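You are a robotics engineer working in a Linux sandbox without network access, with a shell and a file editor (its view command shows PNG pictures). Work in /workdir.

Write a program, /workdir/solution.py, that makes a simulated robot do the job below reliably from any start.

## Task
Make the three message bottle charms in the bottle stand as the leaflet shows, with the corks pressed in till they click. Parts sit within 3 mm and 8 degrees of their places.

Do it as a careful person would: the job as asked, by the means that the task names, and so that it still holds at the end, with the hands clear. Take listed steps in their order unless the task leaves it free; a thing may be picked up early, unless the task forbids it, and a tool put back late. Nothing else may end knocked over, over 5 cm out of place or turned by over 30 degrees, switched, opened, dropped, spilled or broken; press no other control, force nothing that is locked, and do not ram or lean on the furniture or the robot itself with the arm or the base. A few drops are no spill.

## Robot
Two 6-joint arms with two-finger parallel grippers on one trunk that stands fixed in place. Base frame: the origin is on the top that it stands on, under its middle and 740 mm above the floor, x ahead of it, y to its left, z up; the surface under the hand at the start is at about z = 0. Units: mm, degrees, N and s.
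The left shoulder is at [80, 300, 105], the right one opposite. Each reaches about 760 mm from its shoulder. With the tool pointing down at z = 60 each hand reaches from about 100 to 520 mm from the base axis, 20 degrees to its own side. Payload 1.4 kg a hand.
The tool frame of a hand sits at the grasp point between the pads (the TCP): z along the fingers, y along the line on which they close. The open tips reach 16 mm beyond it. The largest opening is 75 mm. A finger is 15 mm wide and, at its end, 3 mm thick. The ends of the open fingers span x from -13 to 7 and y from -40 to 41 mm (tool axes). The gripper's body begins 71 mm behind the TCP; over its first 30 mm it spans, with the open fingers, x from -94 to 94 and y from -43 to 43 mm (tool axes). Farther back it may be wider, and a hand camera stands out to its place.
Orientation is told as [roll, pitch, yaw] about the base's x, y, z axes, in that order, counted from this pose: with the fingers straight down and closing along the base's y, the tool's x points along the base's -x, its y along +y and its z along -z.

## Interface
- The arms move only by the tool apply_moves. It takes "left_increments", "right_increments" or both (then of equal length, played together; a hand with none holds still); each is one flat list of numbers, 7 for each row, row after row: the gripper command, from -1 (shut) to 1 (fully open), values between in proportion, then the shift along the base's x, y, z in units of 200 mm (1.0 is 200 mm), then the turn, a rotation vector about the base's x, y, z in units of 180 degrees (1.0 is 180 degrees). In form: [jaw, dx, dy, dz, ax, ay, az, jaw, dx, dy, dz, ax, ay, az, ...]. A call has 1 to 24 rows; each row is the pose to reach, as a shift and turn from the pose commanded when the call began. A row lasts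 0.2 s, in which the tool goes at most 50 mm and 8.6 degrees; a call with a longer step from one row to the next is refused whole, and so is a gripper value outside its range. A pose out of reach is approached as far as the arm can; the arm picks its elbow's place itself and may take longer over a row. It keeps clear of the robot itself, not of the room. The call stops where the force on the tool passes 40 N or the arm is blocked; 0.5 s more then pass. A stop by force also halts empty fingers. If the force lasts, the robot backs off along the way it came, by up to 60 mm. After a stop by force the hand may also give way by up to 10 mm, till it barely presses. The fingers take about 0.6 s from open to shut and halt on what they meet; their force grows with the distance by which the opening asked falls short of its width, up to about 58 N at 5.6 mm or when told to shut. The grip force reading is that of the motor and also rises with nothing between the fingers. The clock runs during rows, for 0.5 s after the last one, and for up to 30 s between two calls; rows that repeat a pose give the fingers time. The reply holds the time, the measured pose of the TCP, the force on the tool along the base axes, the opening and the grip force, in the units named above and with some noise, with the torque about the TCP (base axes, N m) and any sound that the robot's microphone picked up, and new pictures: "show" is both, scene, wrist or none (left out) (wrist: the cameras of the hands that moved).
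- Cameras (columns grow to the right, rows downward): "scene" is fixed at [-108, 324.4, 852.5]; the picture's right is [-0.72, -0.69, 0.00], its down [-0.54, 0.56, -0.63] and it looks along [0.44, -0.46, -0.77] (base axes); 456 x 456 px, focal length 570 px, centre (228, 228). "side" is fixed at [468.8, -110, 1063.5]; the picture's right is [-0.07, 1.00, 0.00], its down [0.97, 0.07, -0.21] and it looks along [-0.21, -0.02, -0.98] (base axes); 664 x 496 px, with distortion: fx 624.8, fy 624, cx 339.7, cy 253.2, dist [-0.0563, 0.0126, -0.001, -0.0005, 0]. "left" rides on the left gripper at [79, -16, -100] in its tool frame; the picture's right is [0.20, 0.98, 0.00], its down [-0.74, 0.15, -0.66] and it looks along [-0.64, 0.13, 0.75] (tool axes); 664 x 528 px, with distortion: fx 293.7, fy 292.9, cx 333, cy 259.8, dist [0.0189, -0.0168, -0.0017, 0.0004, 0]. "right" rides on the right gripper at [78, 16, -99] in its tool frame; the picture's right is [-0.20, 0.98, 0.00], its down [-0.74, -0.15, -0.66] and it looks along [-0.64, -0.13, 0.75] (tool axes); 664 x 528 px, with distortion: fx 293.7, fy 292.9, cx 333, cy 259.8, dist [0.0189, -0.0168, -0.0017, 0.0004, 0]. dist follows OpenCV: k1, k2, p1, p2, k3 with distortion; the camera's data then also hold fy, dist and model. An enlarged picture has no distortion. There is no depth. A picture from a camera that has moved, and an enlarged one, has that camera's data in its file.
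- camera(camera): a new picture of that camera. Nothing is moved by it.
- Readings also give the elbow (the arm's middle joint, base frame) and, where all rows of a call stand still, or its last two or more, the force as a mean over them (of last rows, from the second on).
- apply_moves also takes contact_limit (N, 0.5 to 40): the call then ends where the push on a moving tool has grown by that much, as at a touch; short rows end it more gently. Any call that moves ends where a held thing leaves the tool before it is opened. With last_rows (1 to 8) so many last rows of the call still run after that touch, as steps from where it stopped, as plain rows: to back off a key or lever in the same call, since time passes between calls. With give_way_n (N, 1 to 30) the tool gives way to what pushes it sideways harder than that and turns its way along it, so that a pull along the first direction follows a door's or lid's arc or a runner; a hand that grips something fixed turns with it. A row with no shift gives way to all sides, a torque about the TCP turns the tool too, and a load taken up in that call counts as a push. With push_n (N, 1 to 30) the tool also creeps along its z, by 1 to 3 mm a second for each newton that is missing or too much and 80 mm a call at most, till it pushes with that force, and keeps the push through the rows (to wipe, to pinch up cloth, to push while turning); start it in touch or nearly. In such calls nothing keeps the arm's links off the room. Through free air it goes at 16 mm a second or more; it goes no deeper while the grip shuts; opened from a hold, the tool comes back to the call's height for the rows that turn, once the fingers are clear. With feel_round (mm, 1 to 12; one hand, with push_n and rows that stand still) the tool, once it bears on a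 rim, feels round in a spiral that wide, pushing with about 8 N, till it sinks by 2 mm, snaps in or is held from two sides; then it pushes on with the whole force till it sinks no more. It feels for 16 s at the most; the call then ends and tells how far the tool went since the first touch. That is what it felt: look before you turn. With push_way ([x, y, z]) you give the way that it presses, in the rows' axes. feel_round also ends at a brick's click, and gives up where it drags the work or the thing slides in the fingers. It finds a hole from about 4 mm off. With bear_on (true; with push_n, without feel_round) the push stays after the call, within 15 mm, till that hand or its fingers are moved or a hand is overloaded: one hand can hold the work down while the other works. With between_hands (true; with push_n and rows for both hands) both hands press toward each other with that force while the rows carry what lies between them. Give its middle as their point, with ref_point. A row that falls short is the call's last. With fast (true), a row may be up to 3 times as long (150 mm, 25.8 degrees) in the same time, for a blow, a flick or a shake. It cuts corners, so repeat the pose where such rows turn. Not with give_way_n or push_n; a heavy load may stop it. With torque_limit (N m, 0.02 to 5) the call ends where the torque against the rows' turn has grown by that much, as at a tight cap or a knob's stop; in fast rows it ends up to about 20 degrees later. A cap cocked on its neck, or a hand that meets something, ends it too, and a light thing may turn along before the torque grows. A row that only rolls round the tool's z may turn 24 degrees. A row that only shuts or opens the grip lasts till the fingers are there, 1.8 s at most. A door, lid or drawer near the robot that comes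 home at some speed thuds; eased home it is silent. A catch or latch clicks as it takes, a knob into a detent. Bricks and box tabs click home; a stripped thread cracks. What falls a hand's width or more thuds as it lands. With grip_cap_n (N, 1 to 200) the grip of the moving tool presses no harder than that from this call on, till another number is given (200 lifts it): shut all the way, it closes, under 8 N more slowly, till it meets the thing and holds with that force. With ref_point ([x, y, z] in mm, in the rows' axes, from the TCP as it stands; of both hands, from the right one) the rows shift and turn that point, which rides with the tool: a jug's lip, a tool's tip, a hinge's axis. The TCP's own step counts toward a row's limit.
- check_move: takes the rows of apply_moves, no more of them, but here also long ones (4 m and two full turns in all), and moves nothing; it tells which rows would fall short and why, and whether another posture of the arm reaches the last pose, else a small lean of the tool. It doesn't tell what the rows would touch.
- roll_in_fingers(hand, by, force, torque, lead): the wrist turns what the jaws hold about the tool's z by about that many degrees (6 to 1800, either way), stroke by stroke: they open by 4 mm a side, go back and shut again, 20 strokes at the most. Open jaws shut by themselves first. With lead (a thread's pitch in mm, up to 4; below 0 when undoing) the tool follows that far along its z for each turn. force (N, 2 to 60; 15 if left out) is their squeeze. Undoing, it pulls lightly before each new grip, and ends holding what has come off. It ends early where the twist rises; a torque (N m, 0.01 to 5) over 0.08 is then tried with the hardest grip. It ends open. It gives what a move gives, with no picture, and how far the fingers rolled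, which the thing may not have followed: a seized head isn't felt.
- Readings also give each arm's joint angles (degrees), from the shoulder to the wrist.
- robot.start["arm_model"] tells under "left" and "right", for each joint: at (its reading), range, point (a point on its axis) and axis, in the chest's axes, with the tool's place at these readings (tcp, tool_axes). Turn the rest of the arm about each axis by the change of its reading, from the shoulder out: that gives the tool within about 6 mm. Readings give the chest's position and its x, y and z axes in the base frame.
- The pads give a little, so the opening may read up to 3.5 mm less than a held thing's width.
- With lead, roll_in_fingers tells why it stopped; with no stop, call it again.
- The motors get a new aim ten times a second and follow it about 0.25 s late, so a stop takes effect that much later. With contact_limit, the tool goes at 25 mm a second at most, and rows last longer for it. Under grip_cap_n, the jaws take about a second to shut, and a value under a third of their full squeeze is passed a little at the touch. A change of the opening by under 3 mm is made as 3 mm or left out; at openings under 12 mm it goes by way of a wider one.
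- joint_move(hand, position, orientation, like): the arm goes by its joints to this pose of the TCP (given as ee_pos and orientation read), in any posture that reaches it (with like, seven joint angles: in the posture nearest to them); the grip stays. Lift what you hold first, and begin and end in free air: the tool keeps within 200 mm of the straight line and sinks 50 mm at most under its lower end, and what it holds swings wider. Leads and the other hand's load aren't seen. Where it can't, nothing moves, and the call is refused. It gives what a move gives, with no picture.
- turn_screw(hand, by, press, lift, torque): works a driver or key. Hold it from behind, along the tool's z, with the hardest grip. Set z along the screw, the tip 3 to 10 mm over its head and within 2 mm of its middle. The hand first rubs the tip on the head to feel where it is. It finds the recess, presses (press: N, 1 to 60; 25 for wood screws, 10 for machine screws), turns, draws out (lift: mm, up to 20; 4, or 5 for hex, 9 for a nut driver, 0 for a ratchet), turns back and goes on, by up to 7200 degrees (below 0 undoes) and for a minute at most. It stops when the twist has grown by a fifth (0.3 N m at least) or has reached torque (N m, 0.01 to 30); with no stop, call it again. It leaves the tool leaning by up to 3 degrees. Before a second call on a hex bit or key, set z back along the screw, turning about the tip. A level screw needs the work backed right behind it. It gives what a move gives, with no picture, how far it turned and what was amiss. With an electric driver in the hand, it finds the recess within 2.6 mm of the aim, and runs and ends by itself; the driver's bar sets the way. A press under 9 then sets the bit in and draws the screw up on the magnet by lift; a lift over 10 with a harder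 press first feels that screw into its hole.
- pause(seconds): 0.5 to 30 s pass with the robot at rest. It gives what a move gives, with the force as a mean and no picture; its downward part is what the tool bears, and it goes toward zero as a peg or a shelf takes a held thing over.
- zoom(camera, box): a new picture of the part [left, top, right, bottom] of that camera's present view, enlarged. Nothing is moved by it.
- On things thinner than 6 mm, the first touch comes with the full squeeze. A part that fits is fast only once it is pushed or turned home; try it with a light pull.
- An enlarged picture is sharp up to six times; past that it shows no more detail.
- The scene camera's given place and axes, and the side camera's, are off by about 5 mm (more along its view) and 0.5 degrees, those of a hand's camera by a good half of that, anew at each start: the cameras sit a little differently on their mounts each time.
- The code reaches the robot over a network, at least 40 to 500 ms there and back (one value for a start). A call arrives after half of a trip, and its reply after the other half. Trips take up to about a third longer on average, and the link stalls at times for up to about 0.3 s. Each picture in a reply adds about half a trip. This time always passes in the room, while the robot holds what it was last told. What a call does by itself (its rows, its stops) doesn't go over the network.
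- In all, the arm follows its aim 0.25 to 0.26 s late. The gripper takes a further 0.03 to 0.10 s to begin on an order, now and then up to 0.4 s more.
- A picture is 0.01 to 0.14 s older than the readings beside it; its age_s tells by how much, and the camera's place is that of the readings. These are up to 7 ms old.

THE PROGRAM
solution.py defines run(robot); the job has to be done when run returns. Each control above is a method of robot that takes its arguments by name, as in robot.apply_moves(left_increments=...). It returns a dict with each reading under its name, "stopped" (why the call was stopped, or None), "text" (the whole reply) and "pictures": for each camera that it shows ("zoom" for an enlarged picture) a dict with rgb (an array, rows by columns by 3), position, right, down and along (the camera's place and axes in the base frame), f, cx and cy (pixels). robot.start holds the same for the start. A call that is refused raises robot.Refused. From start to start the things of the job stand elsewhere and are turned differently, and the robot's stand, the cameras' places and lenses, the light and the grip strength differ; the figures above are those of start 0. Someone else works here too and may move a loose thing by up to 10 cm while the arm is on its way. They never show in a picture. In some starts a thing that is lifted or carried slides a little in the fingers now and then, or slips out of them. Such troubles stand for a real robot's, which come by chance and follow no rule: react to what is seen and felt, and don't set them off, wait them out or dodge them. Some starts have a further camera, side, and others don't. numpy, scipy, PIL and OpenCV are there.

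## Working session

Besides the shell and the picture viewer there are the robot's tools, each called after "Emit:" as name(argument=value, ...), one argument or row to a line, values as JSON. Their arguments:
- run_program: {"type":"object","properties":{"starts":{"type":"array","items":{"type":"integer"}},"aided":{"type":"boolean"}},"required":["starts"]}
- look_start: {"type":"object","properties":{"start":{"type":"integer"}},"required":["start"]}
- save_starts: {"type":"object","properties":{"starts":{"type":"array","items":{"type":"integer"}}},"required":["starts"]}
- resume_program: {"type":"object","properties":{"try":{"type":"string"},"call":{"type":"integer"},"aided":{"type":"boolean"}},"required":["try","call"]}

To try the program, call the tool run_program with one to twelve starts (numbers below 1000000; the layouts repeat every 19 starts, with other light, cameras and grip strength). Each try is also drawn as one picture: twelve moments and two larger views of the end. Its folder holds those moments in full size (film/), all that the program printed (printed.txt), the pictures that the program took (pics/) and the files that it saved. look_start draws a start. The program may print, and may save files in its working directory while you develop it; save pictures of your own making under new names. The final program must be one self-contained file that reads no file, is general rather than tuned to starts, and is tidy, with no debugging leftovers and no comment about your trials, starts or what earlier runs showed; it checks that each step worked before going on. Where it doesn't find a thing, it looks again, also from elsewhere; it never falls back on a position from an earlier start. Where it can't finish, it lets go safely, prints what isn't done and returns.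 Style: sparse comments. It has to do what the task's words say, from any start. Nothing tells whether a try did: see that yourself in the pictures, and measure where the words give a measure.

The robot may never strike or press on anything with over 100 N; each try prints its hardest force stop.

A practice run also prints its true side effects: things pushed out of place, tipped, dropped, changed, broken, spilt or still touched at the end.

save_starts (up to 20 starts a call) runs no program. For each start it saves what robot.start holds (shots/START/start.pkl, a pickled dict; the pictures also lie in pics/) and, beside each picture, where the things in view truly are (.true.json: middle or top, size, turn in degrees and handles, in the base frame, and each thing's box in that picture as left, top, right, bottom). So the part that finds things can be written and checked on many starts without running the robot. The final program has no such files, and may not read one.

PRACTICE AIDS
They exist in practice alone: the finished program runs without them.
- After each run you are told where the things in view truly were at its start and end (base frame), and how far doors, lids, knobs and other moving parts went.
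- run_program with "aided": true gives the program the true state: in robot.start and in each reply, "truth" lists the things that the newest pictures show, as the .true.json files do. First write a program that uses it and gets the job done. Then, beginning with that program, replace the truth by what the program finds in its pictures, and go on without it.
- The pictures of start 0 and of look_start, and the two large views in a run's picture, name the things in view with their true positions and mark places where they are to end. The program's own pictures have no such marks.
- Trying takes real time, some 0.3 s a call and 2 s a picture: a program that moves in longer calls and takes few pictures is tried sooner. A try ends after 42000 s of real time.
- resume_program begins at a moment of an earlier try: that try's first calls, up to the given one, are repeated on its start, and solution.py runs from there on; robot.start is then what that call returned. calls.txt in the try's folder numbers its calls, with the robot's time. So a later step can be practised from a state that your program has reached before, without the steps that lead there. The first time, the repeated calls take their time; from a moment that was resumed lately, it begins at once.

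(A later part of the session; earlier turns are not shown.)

```bash
cd /workdir && cat src/i_job.py
```

```text
# ---------------------------------------------------------------- handling parts

SQUEEZE = {"bottle": 35, "pearl": 14, "scroll": 10, "cork": 25}
IN_GRIP, ON_TOP = (10, 15, 20, 24), (12, 20, 26, 30, 30)
NUDGES = np.vstack([np.zeros((2, 3)), 1.5 * bearing(np.array([0.0, 120, 240]))])


class Hands(Planner):
    """Takes parts, carries them and puts them in."""

    def grip(self, arm, part, hold):
        """Goes over a part, looks once more and takes hold of it; gives the picture from above it."""
        in_part = inv(part.T) @ hold.tool
        self.park(self.other(arm))
        arm.set_opening(hold.opening)
        self.travel(arm, arm.joints_for(above(hold.tool, HOVER)))
        wide = self.look(arm)
        if self.clear_view(wide.eye, part.place) > 2:
            if not self.follow_up(part, self.zoom(arm, wide, (part.place, part.reach + 12))):
                raise Trouble(f"the {part} does not show where it was")
            self.seat(part)
        self.scan(arm, wide, part.place, 130)
        tool = part.T @ in_part
        if self.room_for(arm, arm.joints_for(tool), hold.opening, [part])[0] < 0:
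            raise Trouble(f"no room to take the {part}")
        arm.approach(*[above(tool, by) for by in (26, 14, 6, 0)])
        for _ in range(2):
            if norm(arm.short_of(tool)) > 1.6:
                arm.approach(tool)
        arm.set_opening(0, grip_cap_n=SQUEEZE[part.kind])
        grasp = as_held(part, inv(arm.tool) @ part.T)
        if not 2 * part.radius - 4 < arm.opening < part.width(grasp) + 2:
            raise Trouble(f"the fingers missed the {part}")
        arm.held, arm.taken, arm.grasp = part, grasp, grasp
        return wide

    def lift(self, arm, part, hold):
        """Picks a part up; tells whether it came without the fabric."""
        before = self.grip(arm, part, hold)
        arm.rise(above(arm.tool, HOVER))
        if self.cloth.distance(part.place[None])[0] > part.reach + 60:
            return True
        arm.approach(before.T @ inv(arm.lens))
        before.hide(move(part.T, part.points()), 3.0)
        return not cloth_moved(before, self.look(arm), part.place)

    def measure(self, arm, slot=None):
        """Looks at the held part, and at the bottle that it is meant for."""
        part, bottle = arm.held, self.installed.get(("bottle", slot))
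        if not arm.holds():
            raise Trouble(f"the {part} has left the fingers")
        balls = [(move(arm.tool, arm.grasp[:3, 3]), part.reach + 14)]
        if bottle is not None:
            balls.append((self.mouth(part.kind, slot), 16))
        view = self.zoom(arm, self.look(arm), *balls)
        self.gauge(arm, view)
        if part.kind == "cork" and slot is not None:
            arm.grasp = arm.grasp @ inv(part.T) @ part.eyelet(view)[0]
        if bottle is not None:
            view.hide(move(part.T, part.points()), 2.0)
            if self.follow_up(bottle, view, 2):
                self.seat(bottle)

    def carry(self, arm, target, slot=None):
        """Brings the held part over a target, as measured there; gives the hold for it, if there is one."""
        moved, stand_sure = False, slot is None
        for _ in range(7):
            if "stand" in self.astray and not stand_sure:
                self.seek_stand(arm)
                stand_sure = True
            aim = target()
            hold = None if aim is None else self.putting(arm, arm.held, arm.grasp, aim)
            if hold is None:
                break
            far, turned = gap(above(hold.tool, HOVER), arm.tool)
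            if moved and far < 12 and turned < 9:
                return hold
            stops = self.way(arm, arm.joints_for(above(hold.tool, HOVER)))
            if stops is None:
                self.tried.append(hold.tool)
                continue
            arm.swing(stops)
            moved = True
            try:
                self.measure(arm, slot)
            except Trouble:
                if slot is not None or not arm.holds():
                    raise
        return None

    def let_go(self, arm, opening):
        part, tool = arm.held, arm.tool
        part.T, part.P, part.view = tool @ arm.grasp, spread(1.0, 2.0), None
        arm.set_opening(opening)
        arm.held = None
        arm.rise(above(tool, HOVER))

    def set_down(self, arm, planned=None):
        """Puts the held part down as planned, or else wherever the grasp allows; tells whether it stayed so."""
        part = arm.held
        part.T = arm.tool @ arm.grasp
        level = unit(part.axis * (1, 1, 0) + 1e-3 * EX)
        for target in (planned, self.put_aside(part), self.put_aside(part, level),
                       self.put_aside(part, part.axis, (0, 5, 10))):
            hold = self.carry(arm, lambda: target)
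            if hold is not None:
                return self.lower(arm, hold)
        return self.lower(arm, self.straight_down(arm))

    def shed(self, arm, pick):
        """Raises a part till the fabric that hangs on it slips off, and lays it down close by without a turn."""
        part = arm.held
        back = pick._replace(tool=part.T @ inv(arm.grasp))
        hold = self.putting(arm, part, arm.grasp, self.close_by(part, arm.grasp, 24, 8))
        arm.rise(above(back.tool, 92))
        return self.lower(arm, hold or back)

    def lower(self, arm, hold):
        part = arm.held
        arm.approach(*[above(hold.tool, by) for by in (20, 9, 4)])
        arm.line(hold.tool, 3.0)
        self.let_go(arm, hold.opening)
        stayed = self.follow_up(part, self.zoom(arm, self.look(arm), (part.place, part.reach + 12)))
        if stayed:
            self.seat(part)
        return stayed

    def straight_down(self, arm):
        """The lowest hold right under the hand in which nothing is touched."""
        part, opening = arm.held, arm.opening + 8
        tools = shift(np.outer(np.arange(0, 400, 2.0), -EZ)) @ arm.tool
        room = np.minimum(self.room_for(arm, arm.joints_for(tools), opening, [part]),
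                          self.distance(move(tools @ arm.grasp, part.points()), [part]).min(1))
        return Hold(0.0, tools[np.argmin(np.r_[room[1:] > 0.5, False])], opening, 0.0)

    def insert(self, arm, slot):
        """Brings the held part home and lets go of it."""
        part = arm.held

        def target():
            return self.in_stand(part, arm.grasp, slot, measured=True)

        def home():
            """The tool's pose at the end, and how deep the part is in by then."""
            if target() is None:
                raise Trouble(f"the {part} has slid in the fingers")
            place = target().poses[0, :3, 3]
            return pose(heading_kept, place) @ inv(arm.grasp), (self.mouth(part.kind, slot) - place)[2] + part.depth(EZ)

        hold = self.carry(arm, target, slot)
        if hold is None:
            raise Trouble(f"the {part} sits badly in the fingers")
        heading_kept = (hold.tool @ arm.grasp)[:3, :3]
        self.tried.append(hold.tool)
        for aside in NUDGES:
            tool, depth = home()
            arm.approach(*[shift(EZ * (max(depth, 0) + by)) @ tool for by in (18, 11)])
            self.measure(arm, slot)
            tool, depth = home()
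            tool = shift(aside) @ tool
            if norm(arm.short_of(tool)[:2]) > 12:
                raise Trouble(f"the {part} is not over its place any more")
            for _ in range(3):
                arm.approach(*[shift(EZ * (max(depth, 0) + by)) @ tool for by in (6, 2.5)])
                if norm(arm.short_of(tool)[:2]) < 0.6:
                    break
            inside = shift(EZ * max(depth - 7, 0)) @ tool
            stopped = arm.line(inside, 2.5)
            if not stopped and arm.short_of(inside)[2] < -2.6:
                stopped = arm.wiggle(inside)
            if not stopped and arm.short_of(inside)[2] > -3.2:
                break
        else:
            raise Trouble(f"the {part} does not go in")
        if part.kind == "cork":
            arm.set_opening(0, grip_cap_n=200)
            self.press(arm, IN_GRIP)
        else:
            arm.line(tool, 2.5)
        self.let_go(arm, hold.opening)

    @staticmethod
    def press(arm, forces):
        """Presses ever harder till the cork clicks, and takes the push off again."""
        for newtons in forces:
            if not arm.snapped:
                arm.push(newtons)
        arm.ease_off()

    def press_on_top(self, arm, cork, slot):
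        """Presses a cork that stands loose in its bottle with the fingertips, one on each side of the eyelet."""
        wide = self.look(arm)
        cork.T = pose(along_axis(EZ, cork.T[:3, :3]), self.mouth("cork", slot) + EZ * (SEATED["cork"] + 1))
        if not self.follow_up(cork, self.zoom(arm, wide, (cork.place, cork.reach + 12))):
            raise Trouble("the cork does not stand in its bottle")
        top = self.mouth("cork", slot) + EZ * (SEATED["cork"] + 7)
        tool = pose(along_axis(-EZ, arm.tool[:3, :3]), top) @ shift(-16 * EZ)
        arm.set_opening(10)
        arm.approach(*[shift(EZ * by) @ tool for by in (22, 14, 9, 1)])
        self.press(arm, ON_TOP)
        arm.rise(above(tool, HOVER))

    def free_hands(self):
        """After a mishap: brings both hands into free air and empties them."""
        for arm in self.arms.values():
            if arm.held is not None and not arm.holds():
                arm.held.T = arm.tool @ arm.grasp
                self.forget(arm.held)
                arm.held = None
            if arm.held is None and arm.jaw == -1:
                arm.set_opening(arm.opening + 9)
            if arm.tool[2, 3] < 105 and self.room_for(arm, arm.q, arm.opening, [arm.held])[0] < 25:
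                arm.rise(above(arm.tool, min(HOVER, 120 - arm.tool[2, 3])))
            if arm.held is not None:
                self.set_down(arm)


# ---------------------------------------------------------------- the job

ORDER = {"bottle": [None] * 3, "pearl": PEARLS, "scroll": SCROLLS, "cork": [None] * 3}
SLOTS = ("left", "middle", "right")


class Job(Hands):
    """Makes the charms in the leaflet's order, and checks each step."""

    def __init__(self, robot):
        super().__init__(robot)
        self.aligned = set()

    def peer(self, slot):
        """An enlarged picture from straight above a place in the stand."""
        for hand in ("right", "right", "left", "left"):
            arm, mouth = self.arms[hand], self.mouth("bottle", slot)
            wide = self.look_at(arm, mouth + EZ * 48, 185)
            if wide is not None and "stand" in self.astray:
                self.seek_stand(arm)
            elif wide is not None and norm(self.mouth("bottle", slot) - mouth) < 8:
                return self.zoom(arm, wide, (mouth + EZ * 48, 22))
        raise Trouble("no view into the stand")

    def confirm(self, part, slot):
        """Looks whether a part is in its place, and notes it as done if so."""
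        view = self.peer(slot)
        part.T = pose(along_axis(EZ, part.T[:3, :3]), self.mouth(part.kind, slot) + EZ * SEATED[part.kind])
        part.P = spread(1.0, 1.5)
        if part.kind in ("bottle", "cork"):
            there = self.follow_up(part, view) and norm((part.place - self.mouth(part.kind, slot))[:2]) < 2
        else:
            there = part.shows_inside(view)
        if not there:
            self.forget(part)
            raise Trouble(f"the {part} is not in the stand")
        self.seat(part)
        part.home, self.installed[part.kind, slot] = slot, part

    def fetch(self, kind, slot):
        """A loose part for a slot, freshly measured, or None."""
        look = ORDER[kind][slot] or kind

        def loose():
            return [part for part in self.parts if part.look == look and part.home is None]

        def effort(part):
            away = norm(part.place - self.mouth(kind, slot))
            return -999 if away < 25 else away - 300 * part.axis[2] + 900 * part.tries

        for _ in range(4):
            if look in self.last_seen or all(part.tries for part in loose()):
                self.survey([look], self.last_seen.pop(look, self.mouth(kind, slot)))
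            self.weed()
            if not loose():
                break
            part = min(loose(), key=effort)
            if self.inspect(part):
                part.tries += 1
                return part
        return None

    def install(self, kind, slot):
        part, failures = self.fetch(kind, slot), len(self.tried)
        if part is None and kind in ("bottle", "cork"):
            raise Trouble(f"no loose {kind} was found")
        if part is None:
            # It may have dropped into its bottle.
            self.parts.append(new_part(ORDER[kind][slot]))
            return self.confirm(self.parts[-1], slot)
        for _ in range(6):
            plan = self.plan(part, slot)
            if plan is None:
                raise Trouble(f"no way to take the {part}")
            arm = plan.arm
            self.tried.append(plan.pick.tool)
            alone = self.lift(arm, part, plan.pick)
            if alone and plan.target is None:
                break
            stayed = self.set_down(arm, plan.target) if alone else self.shed(arm, plan.pick)
            if not stayed and not self.inspect(part):
                raise Trouble(f"the {part} did not stay where it was set down")
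        else:
            raise Trouble(f"the {part} did not get to the stand")
        arm.snapped = False
        try:
            self.insert(arm, slot)
        except Trouble:
            if arm.held is None or arm.holds() or norm((arm.tool[:3, 3] - self.mouth(kind, slot))[:2]) > 30:
                raise
            self.let_go(arm, 2 * part.radius + 8)
        if kind == "cork" and not arm.snapped:
            self.press_on_top(arm, part, slot)
            if not arm.snapped:
                raise Trouble("the cork did not click")
        self.confirm(part, slot)
        del self.tried[failures:]

    def align(self, slot):
        """Sees to it that a finished charm stands upright, with its eyelet facing the front."""
        cork = self.installed["cork", slot]
        for _ in range(4):
            view = self.peer(slot)
            foot = move(self.estimate.place("stand"), (HOLES[slot], 0, STAND_FLOOR))
            if not self.follow_up(cork, view):
                axis = unit(cork.slide(view, [cork.T], 12)[1][0] - foot)
                cork.T = pose(along_axis(axis, cork.T[:3, :3]), foot + axis * norm(cork.place - foot))
                if not self.follow_up(cork, view):
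                    raise Trouble("a cork does not show in the stand")
            cork.T = cork.eyelet(view)[0]
            askew = wrap(heading(cork.T[:3, 0]) - self.estimate["stand"][2], 180)
            lean = np.degrees(np.cross(EZ, unit(cork.place - foot)))
            if abs(askew) < 4 and norm(lean) < 2:
                return self.aligned.add(slot)
            self.twist(cork, -askew, shift(foot) @ pose(rot(-lean)) @ shift(-foot))

    def twist(self, cork, degrees, righting):
        """Takes a charm by its cork, turns it about its axis and rights it."""
        arm, tools = self.arms["right"], cork.T @ pose(SPINS) @ inv(pose(DOWN, EZ * 13))
        for share in (1.0, 0.5, 0.25):
            spin = pose(turn(EZ, degrees * share))
            free = self.room_for(arm, arm.joints_for(righting @ cork.T @ spin @ inv(cork.T) @ tools), 34, [cork]) > 2
            for _, hold in self.holds(arm, tools[free], np.zeros(free.sum()), [34, 28], [cork]):
                self.grip(arm, cork, hold)
                arm.line(righting @ arm.tool @ arm.grasp @ spin @ inv(arm.grasp), 8.0)
                return self.let_go(arm, hold.opening)
        raise Trouble("no way to turn the charm")

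    def attempt(self, step, *arguments):
        try:
            self.free_hands()
            step(*arguments)
        except (Trouble, self.robot.Refused, ValueError, IndexError, cv2.error) as trouble:
            print(f"Mishap: {trouble}.")

    def work(self):
        self.map_room()
        self.survey(COUNTS)
        before = None
        for kind in ORDER:
            for slot in [0, 1, 2] * 6:
                if (kind, slot) not in self.installed and (before is None or (before, slot) in self.installed):
                    self.attempt(self.install, kind, slot)
            before = kind
        for slot in [0, 1, 2] * 2:
            if ("cork", slot) in self.installed and slot not in self.aligned:
                self.attempt(self.align, slot)

    def finish(self):
        for arm in list(self.arms.values()) * 2:
            self.attempt(self.park, arm)
        for slot, name in enumerate(SLOTS):
            undone = [kind for kind in ORDER if (kind, slot) not in self.installed]
            if undone:
                print(f"Not done: the {name} charm lacks its {', '.join(undone)}.")
            elif slot not in self.aligned:
                print(f"Not done: the {name} charm was not seen upright with its eyelet to the front.")
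```

```bash
cd /workdir && cat src/g_sight.py && cat top.py vs.py res.sh
```

```text
# ---------------------------------------------------------------- keeping track of parts

COUNTS = {"bottle": 3, "cork": 3, **{colour: 1 for colour in CHROMA}}
LEVELS = (STAND_TOP, 20.0, 18.0, FELT_Z, 0.0)
FLOORS = (STAND_FLOOR, BOARD[2])


def new_part(look):
    kind = "pearl" if look in PEARLS else "scroll" if look in CHROMA else look
    return Part(kind, look if look in CHROMA else None, np.eye(4))


def off_ray(view, point, other):
    """Distance of a point from the line of sight to another."""
    return norm(np.cross(unit(other - view.eye), point - view.eye))


class Watch(Cell):
    """Finds the loose parts and keeps their poses up to date."""

    def __init__(self, robot):
        super().__init__(robot)
        self.rejected, self.last_seen, self.installed = [], {}, {}

    def missing(self):
        return [look for look, count in COUNTS.items() if sum(part.look == look for part in self.parts) < count]

    def look(self, arm):
        """A wide picture; the parts, and the pictures of them, keep their places beside the nearest fixture."""
        before = self.estimate.places()
        view = super().look(arm)
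        for part in self.parts:
            nearest = min(before, key=lambda name: norm(part.place - before[name][:3, 3]))
            name = nearest if part.home is None else "stand"
            change = self.estimate.place(name) @ inv(before[name])
            if part.home is not None or norm(move(change, part.place) - part.place) < 12:
                part.T = change @ part.T
                if part.view is not None:
                    part.view.T = change @ part.view.T
        return view

    @staticmethod
    def zoom(arm, wide, *balls):
        """An enlarged picture that holds some balls, each given as (middle, radius)."""
        ring = bearing(np.arange(0, 360, 30.0))
        return arm.enlarge(wide, np.vstack([point + half * ring @ along_axis(point - wide.eye).T
                                            for point, half in balls]))

    def resting(self, part, view, point, axis, along=0.0):
        """The pose of a part that rests on something, with one point of its axis in the line of sight to a point."""
        ray = unit(point - view.eye)
        for level in LEVELS:
            place = view.eye + ray * (level + part.depth(axis) + along * axis[2] - view.eye[2]) / ray[2] - along * axis
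            if self.ground(place) > level - 0.6:
                break
        return pose(along_axis(axis), place)

    def holes(self):
        """The mouth, radius and floor height of every hole."""
        return [(move(place, (x, y, top)), radius, STAND_FLOOR if name == "stand" else BOARD[2])
                for name, place in self.estimate.places().items()
                for y, _, _, top, xs, radius in RACKS[name] for x in xs]

    def seat(self, part):
        """Uses that a part stands or lies on a level face, where its fitted pose agrees with that."""
        def impose(k, error, doubt):
            gain = part.P @ k / (k @ part.P @ k + doubt ** 2)
            part.T, part.P = shifted(part.T, gain * error), part.P - np.outer(gain, k @ part.P)

        under = self.ground(move(part.T, np.outer([-0.7, 0, 0.7, -1.2, 1.2], EZ * part.reach)))
        slope_allowed = 0.2 if part.kind == "bottle" and np.ptp(under) < 1 else 0.09
        upright, lying = abs(part.axis[2]) > 0.993, abs(part.axis[2]) < slope_allowed and np.ptp(under[:3]) < 1
        if upright:
            for k in (0, 1):
                impose(np.eye(6)[3 + k], np.degrees(np.cross(part.axis, EZ * np.sign(part.axis[2]))[k]), 0.05)
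        elif lying:
            impose(np.r_[0, 0, 0, unit(np.cross(EZ, part.axis))], np.degrees(part.axis[2]), 0.3)
        pts = move(part.T, part.points())
        low = pts[pts[:, 2] < pts[:, 2].min() + 1.0].mean(0)
        low[2] = part.place[2] - part.depth(part.axis)
        doubt = part.P[:3, 2] / (part.P[2, 2] + 0.25 ** 2)
        errors = [level - low[2] for level in {*LEVELS, *FLOORS, *self.supports(part, low)}
                  if np.isclose(self.supports(part, low + doubt * (level - low[2])), level).any()]
        error = min(errors, key=abs, default=-99)
        afloat = 6.0 if part.kind == "bottle" and (upright or lying) else 1.5
        if -afloat - 3 * math.sqrt(part.P[2, 2]) < error < 1.5 + 5 * math.sqrt(part.P[2, 2]):
            impose(np.eye(6)[2], error, 0.25)

    def supports(self, part, low):
        """The heights that a part's lowest point may have at some place."""
        heights = list(self.ground(low + grid([-3, 3], [-3, 3], [0])))
        for mouth, radius, floor in self.holes():
            if norm((low - mouth)[:2]) < 6 and part.axis[2] > 0.99:
                heights += [floor] if radius > part.radius else [mouth[2] - 8] * (part.kind == "cork")
        return heights

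    def identify(self, arm, wide, look, point, direction):
        """Takes an enlarged picture of a spotted place; gives the part that is there, if any."""
        part = new_part(look)
        if direction is EZ:
            poses = [self.resting(part, wide, point, EZ, 29.0)]
        else:
            across = None if direction is None else np.cross(direction, point - wide.eye)
            poses = [self.resting(part, wide, point, axis) for axis in part.axes(across)]
        reach = 18 if part.kind == "bottle" and direction is not EZ else 8
        scores, places = part.slide(wide, poses, reach)
        if scores.max() < 0.25:
            return None
        view = self.zoom(arm, wide, (places[scores.argmax()], part.reach + 18))
        quality, part.T, part.P = part.locate(view, poses, reach, spread(5, 8))
        if not part.plausible(view, part.T, quality) or any(other.distance(part.place) < 0 for other in self.parts):
            return None
        part.score, part.view = quality, view
        self.seat(part)
        return part

    def scan(self, arm, wide, middle, half):
        """Adds the parts that a wide picture shows round a point and that are not known yet."""
        self.cloth.carve(wide)
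        holes = [mouth for mouth, _, _ in self.holes()]
        for strength, look, point, direction in spot(wide, COUNTS, middle, half):
            wanted = look in self.missing()
            known = [part for part in self.parts if part.look == look or part.home is not None or not wanted]
            line = point + unit(wide.eye - point) * np.arange(-25, 90, 4.0)[:, None]
            misses = sum(look == name and norm(point - at) < 12 for name, at in self.rejected)
            if (any(part.distance(line).min() < 5 for part in known) or self.behind_leaflet(point) > 3
                    or (look == "cork" and min(off_ray(wide, hole, point) for hole in holes) < 9)
                    or (not wanted and strength < (0.62 if look == "cork" else 0.48))
                    or misses >= (3 if wanted else 1)):
                continue
            part = self.identify(arm, wide, look, point, direction)
            if part is None:
                self.rejected.append((look, point))
            else:
                self.parts.append(part)

    def survey(self, wanted, near=None):
        """Looks over the table, beginning near a point, till the wanted parts are found."""
        stand = self.estimate.place("stand")
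        stops = [("right", (300, 40)), ("right", (120, 100)), ("right", (-100, 100)), ("left", (-200, 60)),
                 ("left", (-380, 130)), ("right", (420, 120)), ("right", (380, -40)), ("right", (150, -60)),
                 ("right", (0, 170)), ("right", (-120, -60)), ("left", (-380, -30)), ("left", (-250, 200))]
        stops = [(self.arms[hand], move(stand, (*at, 0))) for hand, at in stops]
        if near is not None:
            stops = [(self.nearest_arm(near), near * (1, 1, 0))] + sorted(stops, key=lambda stop: norm(stop[1] - near))
        for k, (arm, target) in enumerate(stops * 2):
            if not set(wanted) & set(self.missing()) and (near is not None or k >= 5):
                return
            wide = self.look_at(arm, target, 330 if k < len(stops) else 270, slant=30 if k < len(stops) else 12)
            if wide is not None:
                self.scan(arm, wide, wide.eye, 420)

    def nearest_arm(self, point):
        return min(self.arms.values(), key=lambda arm: norm(point - arm.base[:3, 3]) + 60 * arm.side)

    def inspect(self, part):
        """Fits a part afresh in a close picture, together with its last one; forgets it if it isn't there."""
        across = None if part.view is None else part.place - part.view.eye
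        for slant in (28, 42, 12):
            for arm in (self.nearest_arm(part.place), self.other(self.nearest_arm(part.place))):
                wide = self.look_at(arm, part.place, 200, slant=slant, across=across)
                if wide is not None:
                    break
            else:
                continue
            view = self.zoom(arm, wide, (part.place, part.reach + 16))
            axes = part.axes()
            if part.kind == "bottle":
                axes = axes[(np.abs(axes @ part.axis) > 0.92) | (axes[:, 2] == 1)]
            poses = [part.T] + [pose(along_axis(axis, part.T[:3, :3]), part.place) for axis in axes]
            quality, T, P = part.locate(view, poses, 9, spread(5, 8), part.view)
            if part.plausible(view, T, quality):
                part.T, part.P, part.score, part.view, part.sure = T, P, quality, view, True
                self.seat(part)
                twins = [other for other in self.parts if other is not part and other.distance(part.place) < 0]
                if any(other.home is not None for other in twins):
                    break
                self.parts = [other for other in self.parts if other not in twins]
                self.scan(arm, wide, part.place, 130)
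                return True
            if quality < 0.35 and slant != 28:
                break
        self.forget(part)
        return False

    def weed(self):
        """Where more parts of a sort are known than there are, takes a closer look at the least clear ones."""
        for look, count in COUNTS.items():
            for _ in range(4):
                alike = [part for part in self.parts if part.look == look]
                doubtful = [part for part in alike if not part.sure and part.home is None]
                if len(alike) > count and doubtful:
                    self.inspect(min(doubtful, key=lambda part: part.score))

    def forget(self, part):
        self.parts = [other for other in self.parts if other is not part]
        self.rejected, self.last_seen[part.look] = [], part.place

    def follow_up(self, part, view, reach=5):
        """Corrects a part's pose by one more picture; tells whether it is still there."""
        start = pose(part.T[:3, :3], part.slide(view, [part.T], reach)[1][0])
        share, T, P = part.fit(view, part.T, part.P + spread(0.8, 1.0), start)
        quality = (share + part.agreement(view, T)) / 2
        if quality < 0.4:
            return False
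        part.T, part.P, part.view = pose(along_axis(T[:3, 2], part.T[:3, :3]), T[:3, 3]), P, view
        return True

    def gauge(self, arm, view):
        """Measures how the held part sits between the fingers: as it was taken, unless it has clearly slid."""
        part, tool = arm.held, view.T @ inv(arm.lens)
        pad, axes, part.shaded = shift((0, 0, 10)), np.kron(np.eye(2), tool[:3, :3]), True
        turns = [0] if part.kind == "pearl" else [0, *np.arange(-90, -1, 6.0), *np.arange(6, 91, 6.0)]
        poses = [tool @ pad @ pose(turn(EY, a)) @ inv(pad) @ arm.taken for a in turns]
        scores, places = part.slide(view, poses, 9)
        likely = dict.fromkeys([0, *np.argsort(0.002 * np.abs(turns) - part.evidence(view, poses, scores))[:3]])
        fits = []
        for slid, k in [(False, 0)] + [(True, k) for k in likely]:
            start = pose(poses[k][:3, :3], places[k]) if slid else poses[0]
            mm = max(0.7, norm(start[:3, 3] - poses[k][:3, 3]))
            pitch = 3.0 if k or part.kind == "bottle" else 0.2
            share, T, _ = part.fit(view, poses[k], axes @ spread((mm, 0.6, mm), (0.6, pitch, 0.6)) @ axes.T, start)
            quality = (share + part.agreement(view, T)) / 2
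            toll = 0.03 * slid + 0.04 * (k > 0) + 0.0015 * angle(T[:3, 2], poses[0][:3, 2])
            fits.append((part.evidence(view, [T], [quality])[0] - toll, quality, slid, T))
        part.shaded = False
        _, quality, slid, T = max(fits, key=lambda fit: fit[0])
        if quality < 0.3:
            raise Trouble(f"the {part} does not show in the fingers")
        part.T, arm.grasp = T, inv(tool) @ T
        if slid:
            arm.taken = arm.grasp
        return quality
"""top.py run standx standy: zoom pictures of a final-build run that look down into the stand's bottles."""
import sys, glob, json, cv2, numpy as np
run, sx, sy = sys.argv[1], float(sys.argv[2]), float(sys.argv[3])
ims = []
for j in sorted(glob.glob(f'runs/{run}/pics/*zoom*.json')):
    d = json.load(open(j)); eye = np.array(d['position'])
    im = cv2.imread(j[:-4] + 'png'); h, w = im.shape[:2]
    ray = np.array(d['along']) + np.array(d['right']) * (w / 2 - d['cx']) / d['f'] + np.array(d['down']) * (h / 2 - d['cy']) / d['f']
    ray /= np.linalg.norm(ray)
    hit = eye + ray * (70 - eye[2]) / ray[2]
    slot = int(round((sy + 56 - hit[1]) / 56))
    if ray[2] < -0.985 and abs(hit[0] - sx) < 35 and 0 <= slot <= 2:
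        s = min(h, w); im = im[(h - s) // 2:(h + s) // 2, (w - s) // 2:(w + s) // 2]
        im = cv2.resize(im, (200, 200), interpolation=cv2.INTER_AREA)
        cv2.putText(im, '%s slot %d' % (j.split('/')[-1][:3], slot), (3, 14), 0, 0.5, (0, 255, 255), 1)
        ims.append(im)
while len(ims) % 6: ims.append(ims[0] * 0)
cv2.imwrite('v/a.png', np.vstack([np.hstack(ims[k:k + 6]) for k in range(0, len(ims), 6)]))
print(len(ims))
# vs.py run cols scale view... -> v/a.png
from dev import *
V=load(sys.argv[1]); ims=[]
for k in map(int,sys.argv[4:]):
    im=cv2.imread(V[k]['file']); s=float(sys.argv[3])*664/im.shape[1]
    ims.append(label(cv2.resize(im,None,fx=s,fy=s,interpolation=cv2.INTER_AREA),f"v{k} n{V[k]['n']} {V[k]['hand']}"))
mont(ims,int(sys.argv[2]),'v/a.png')
#!/bin/bash
# res.sh run snapshot "python statement on cell"
cat > /workdir/src/x_res.py <<F

def run(robot):
    robot=Spy(robot); DEV['n']=${2:1}
    try:
        cell=restore('/workdir/runs/$1','$2',robot); DEV['cell']=cell
        DEV['things']=pickle.load(open('/workdir/runs/$1/views.pkl','rb'))[25]['things']
        for h,a in cell.arms.items(): a.reply=dict(a.reply,**robot.start)
        $3
        say('DONE')
    except Exception:
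        say(traceback.format_exc()); print('CRASH')
    finish()
F
cd /workdir; ./build.sh x_dev x_restore $4 x_res
```

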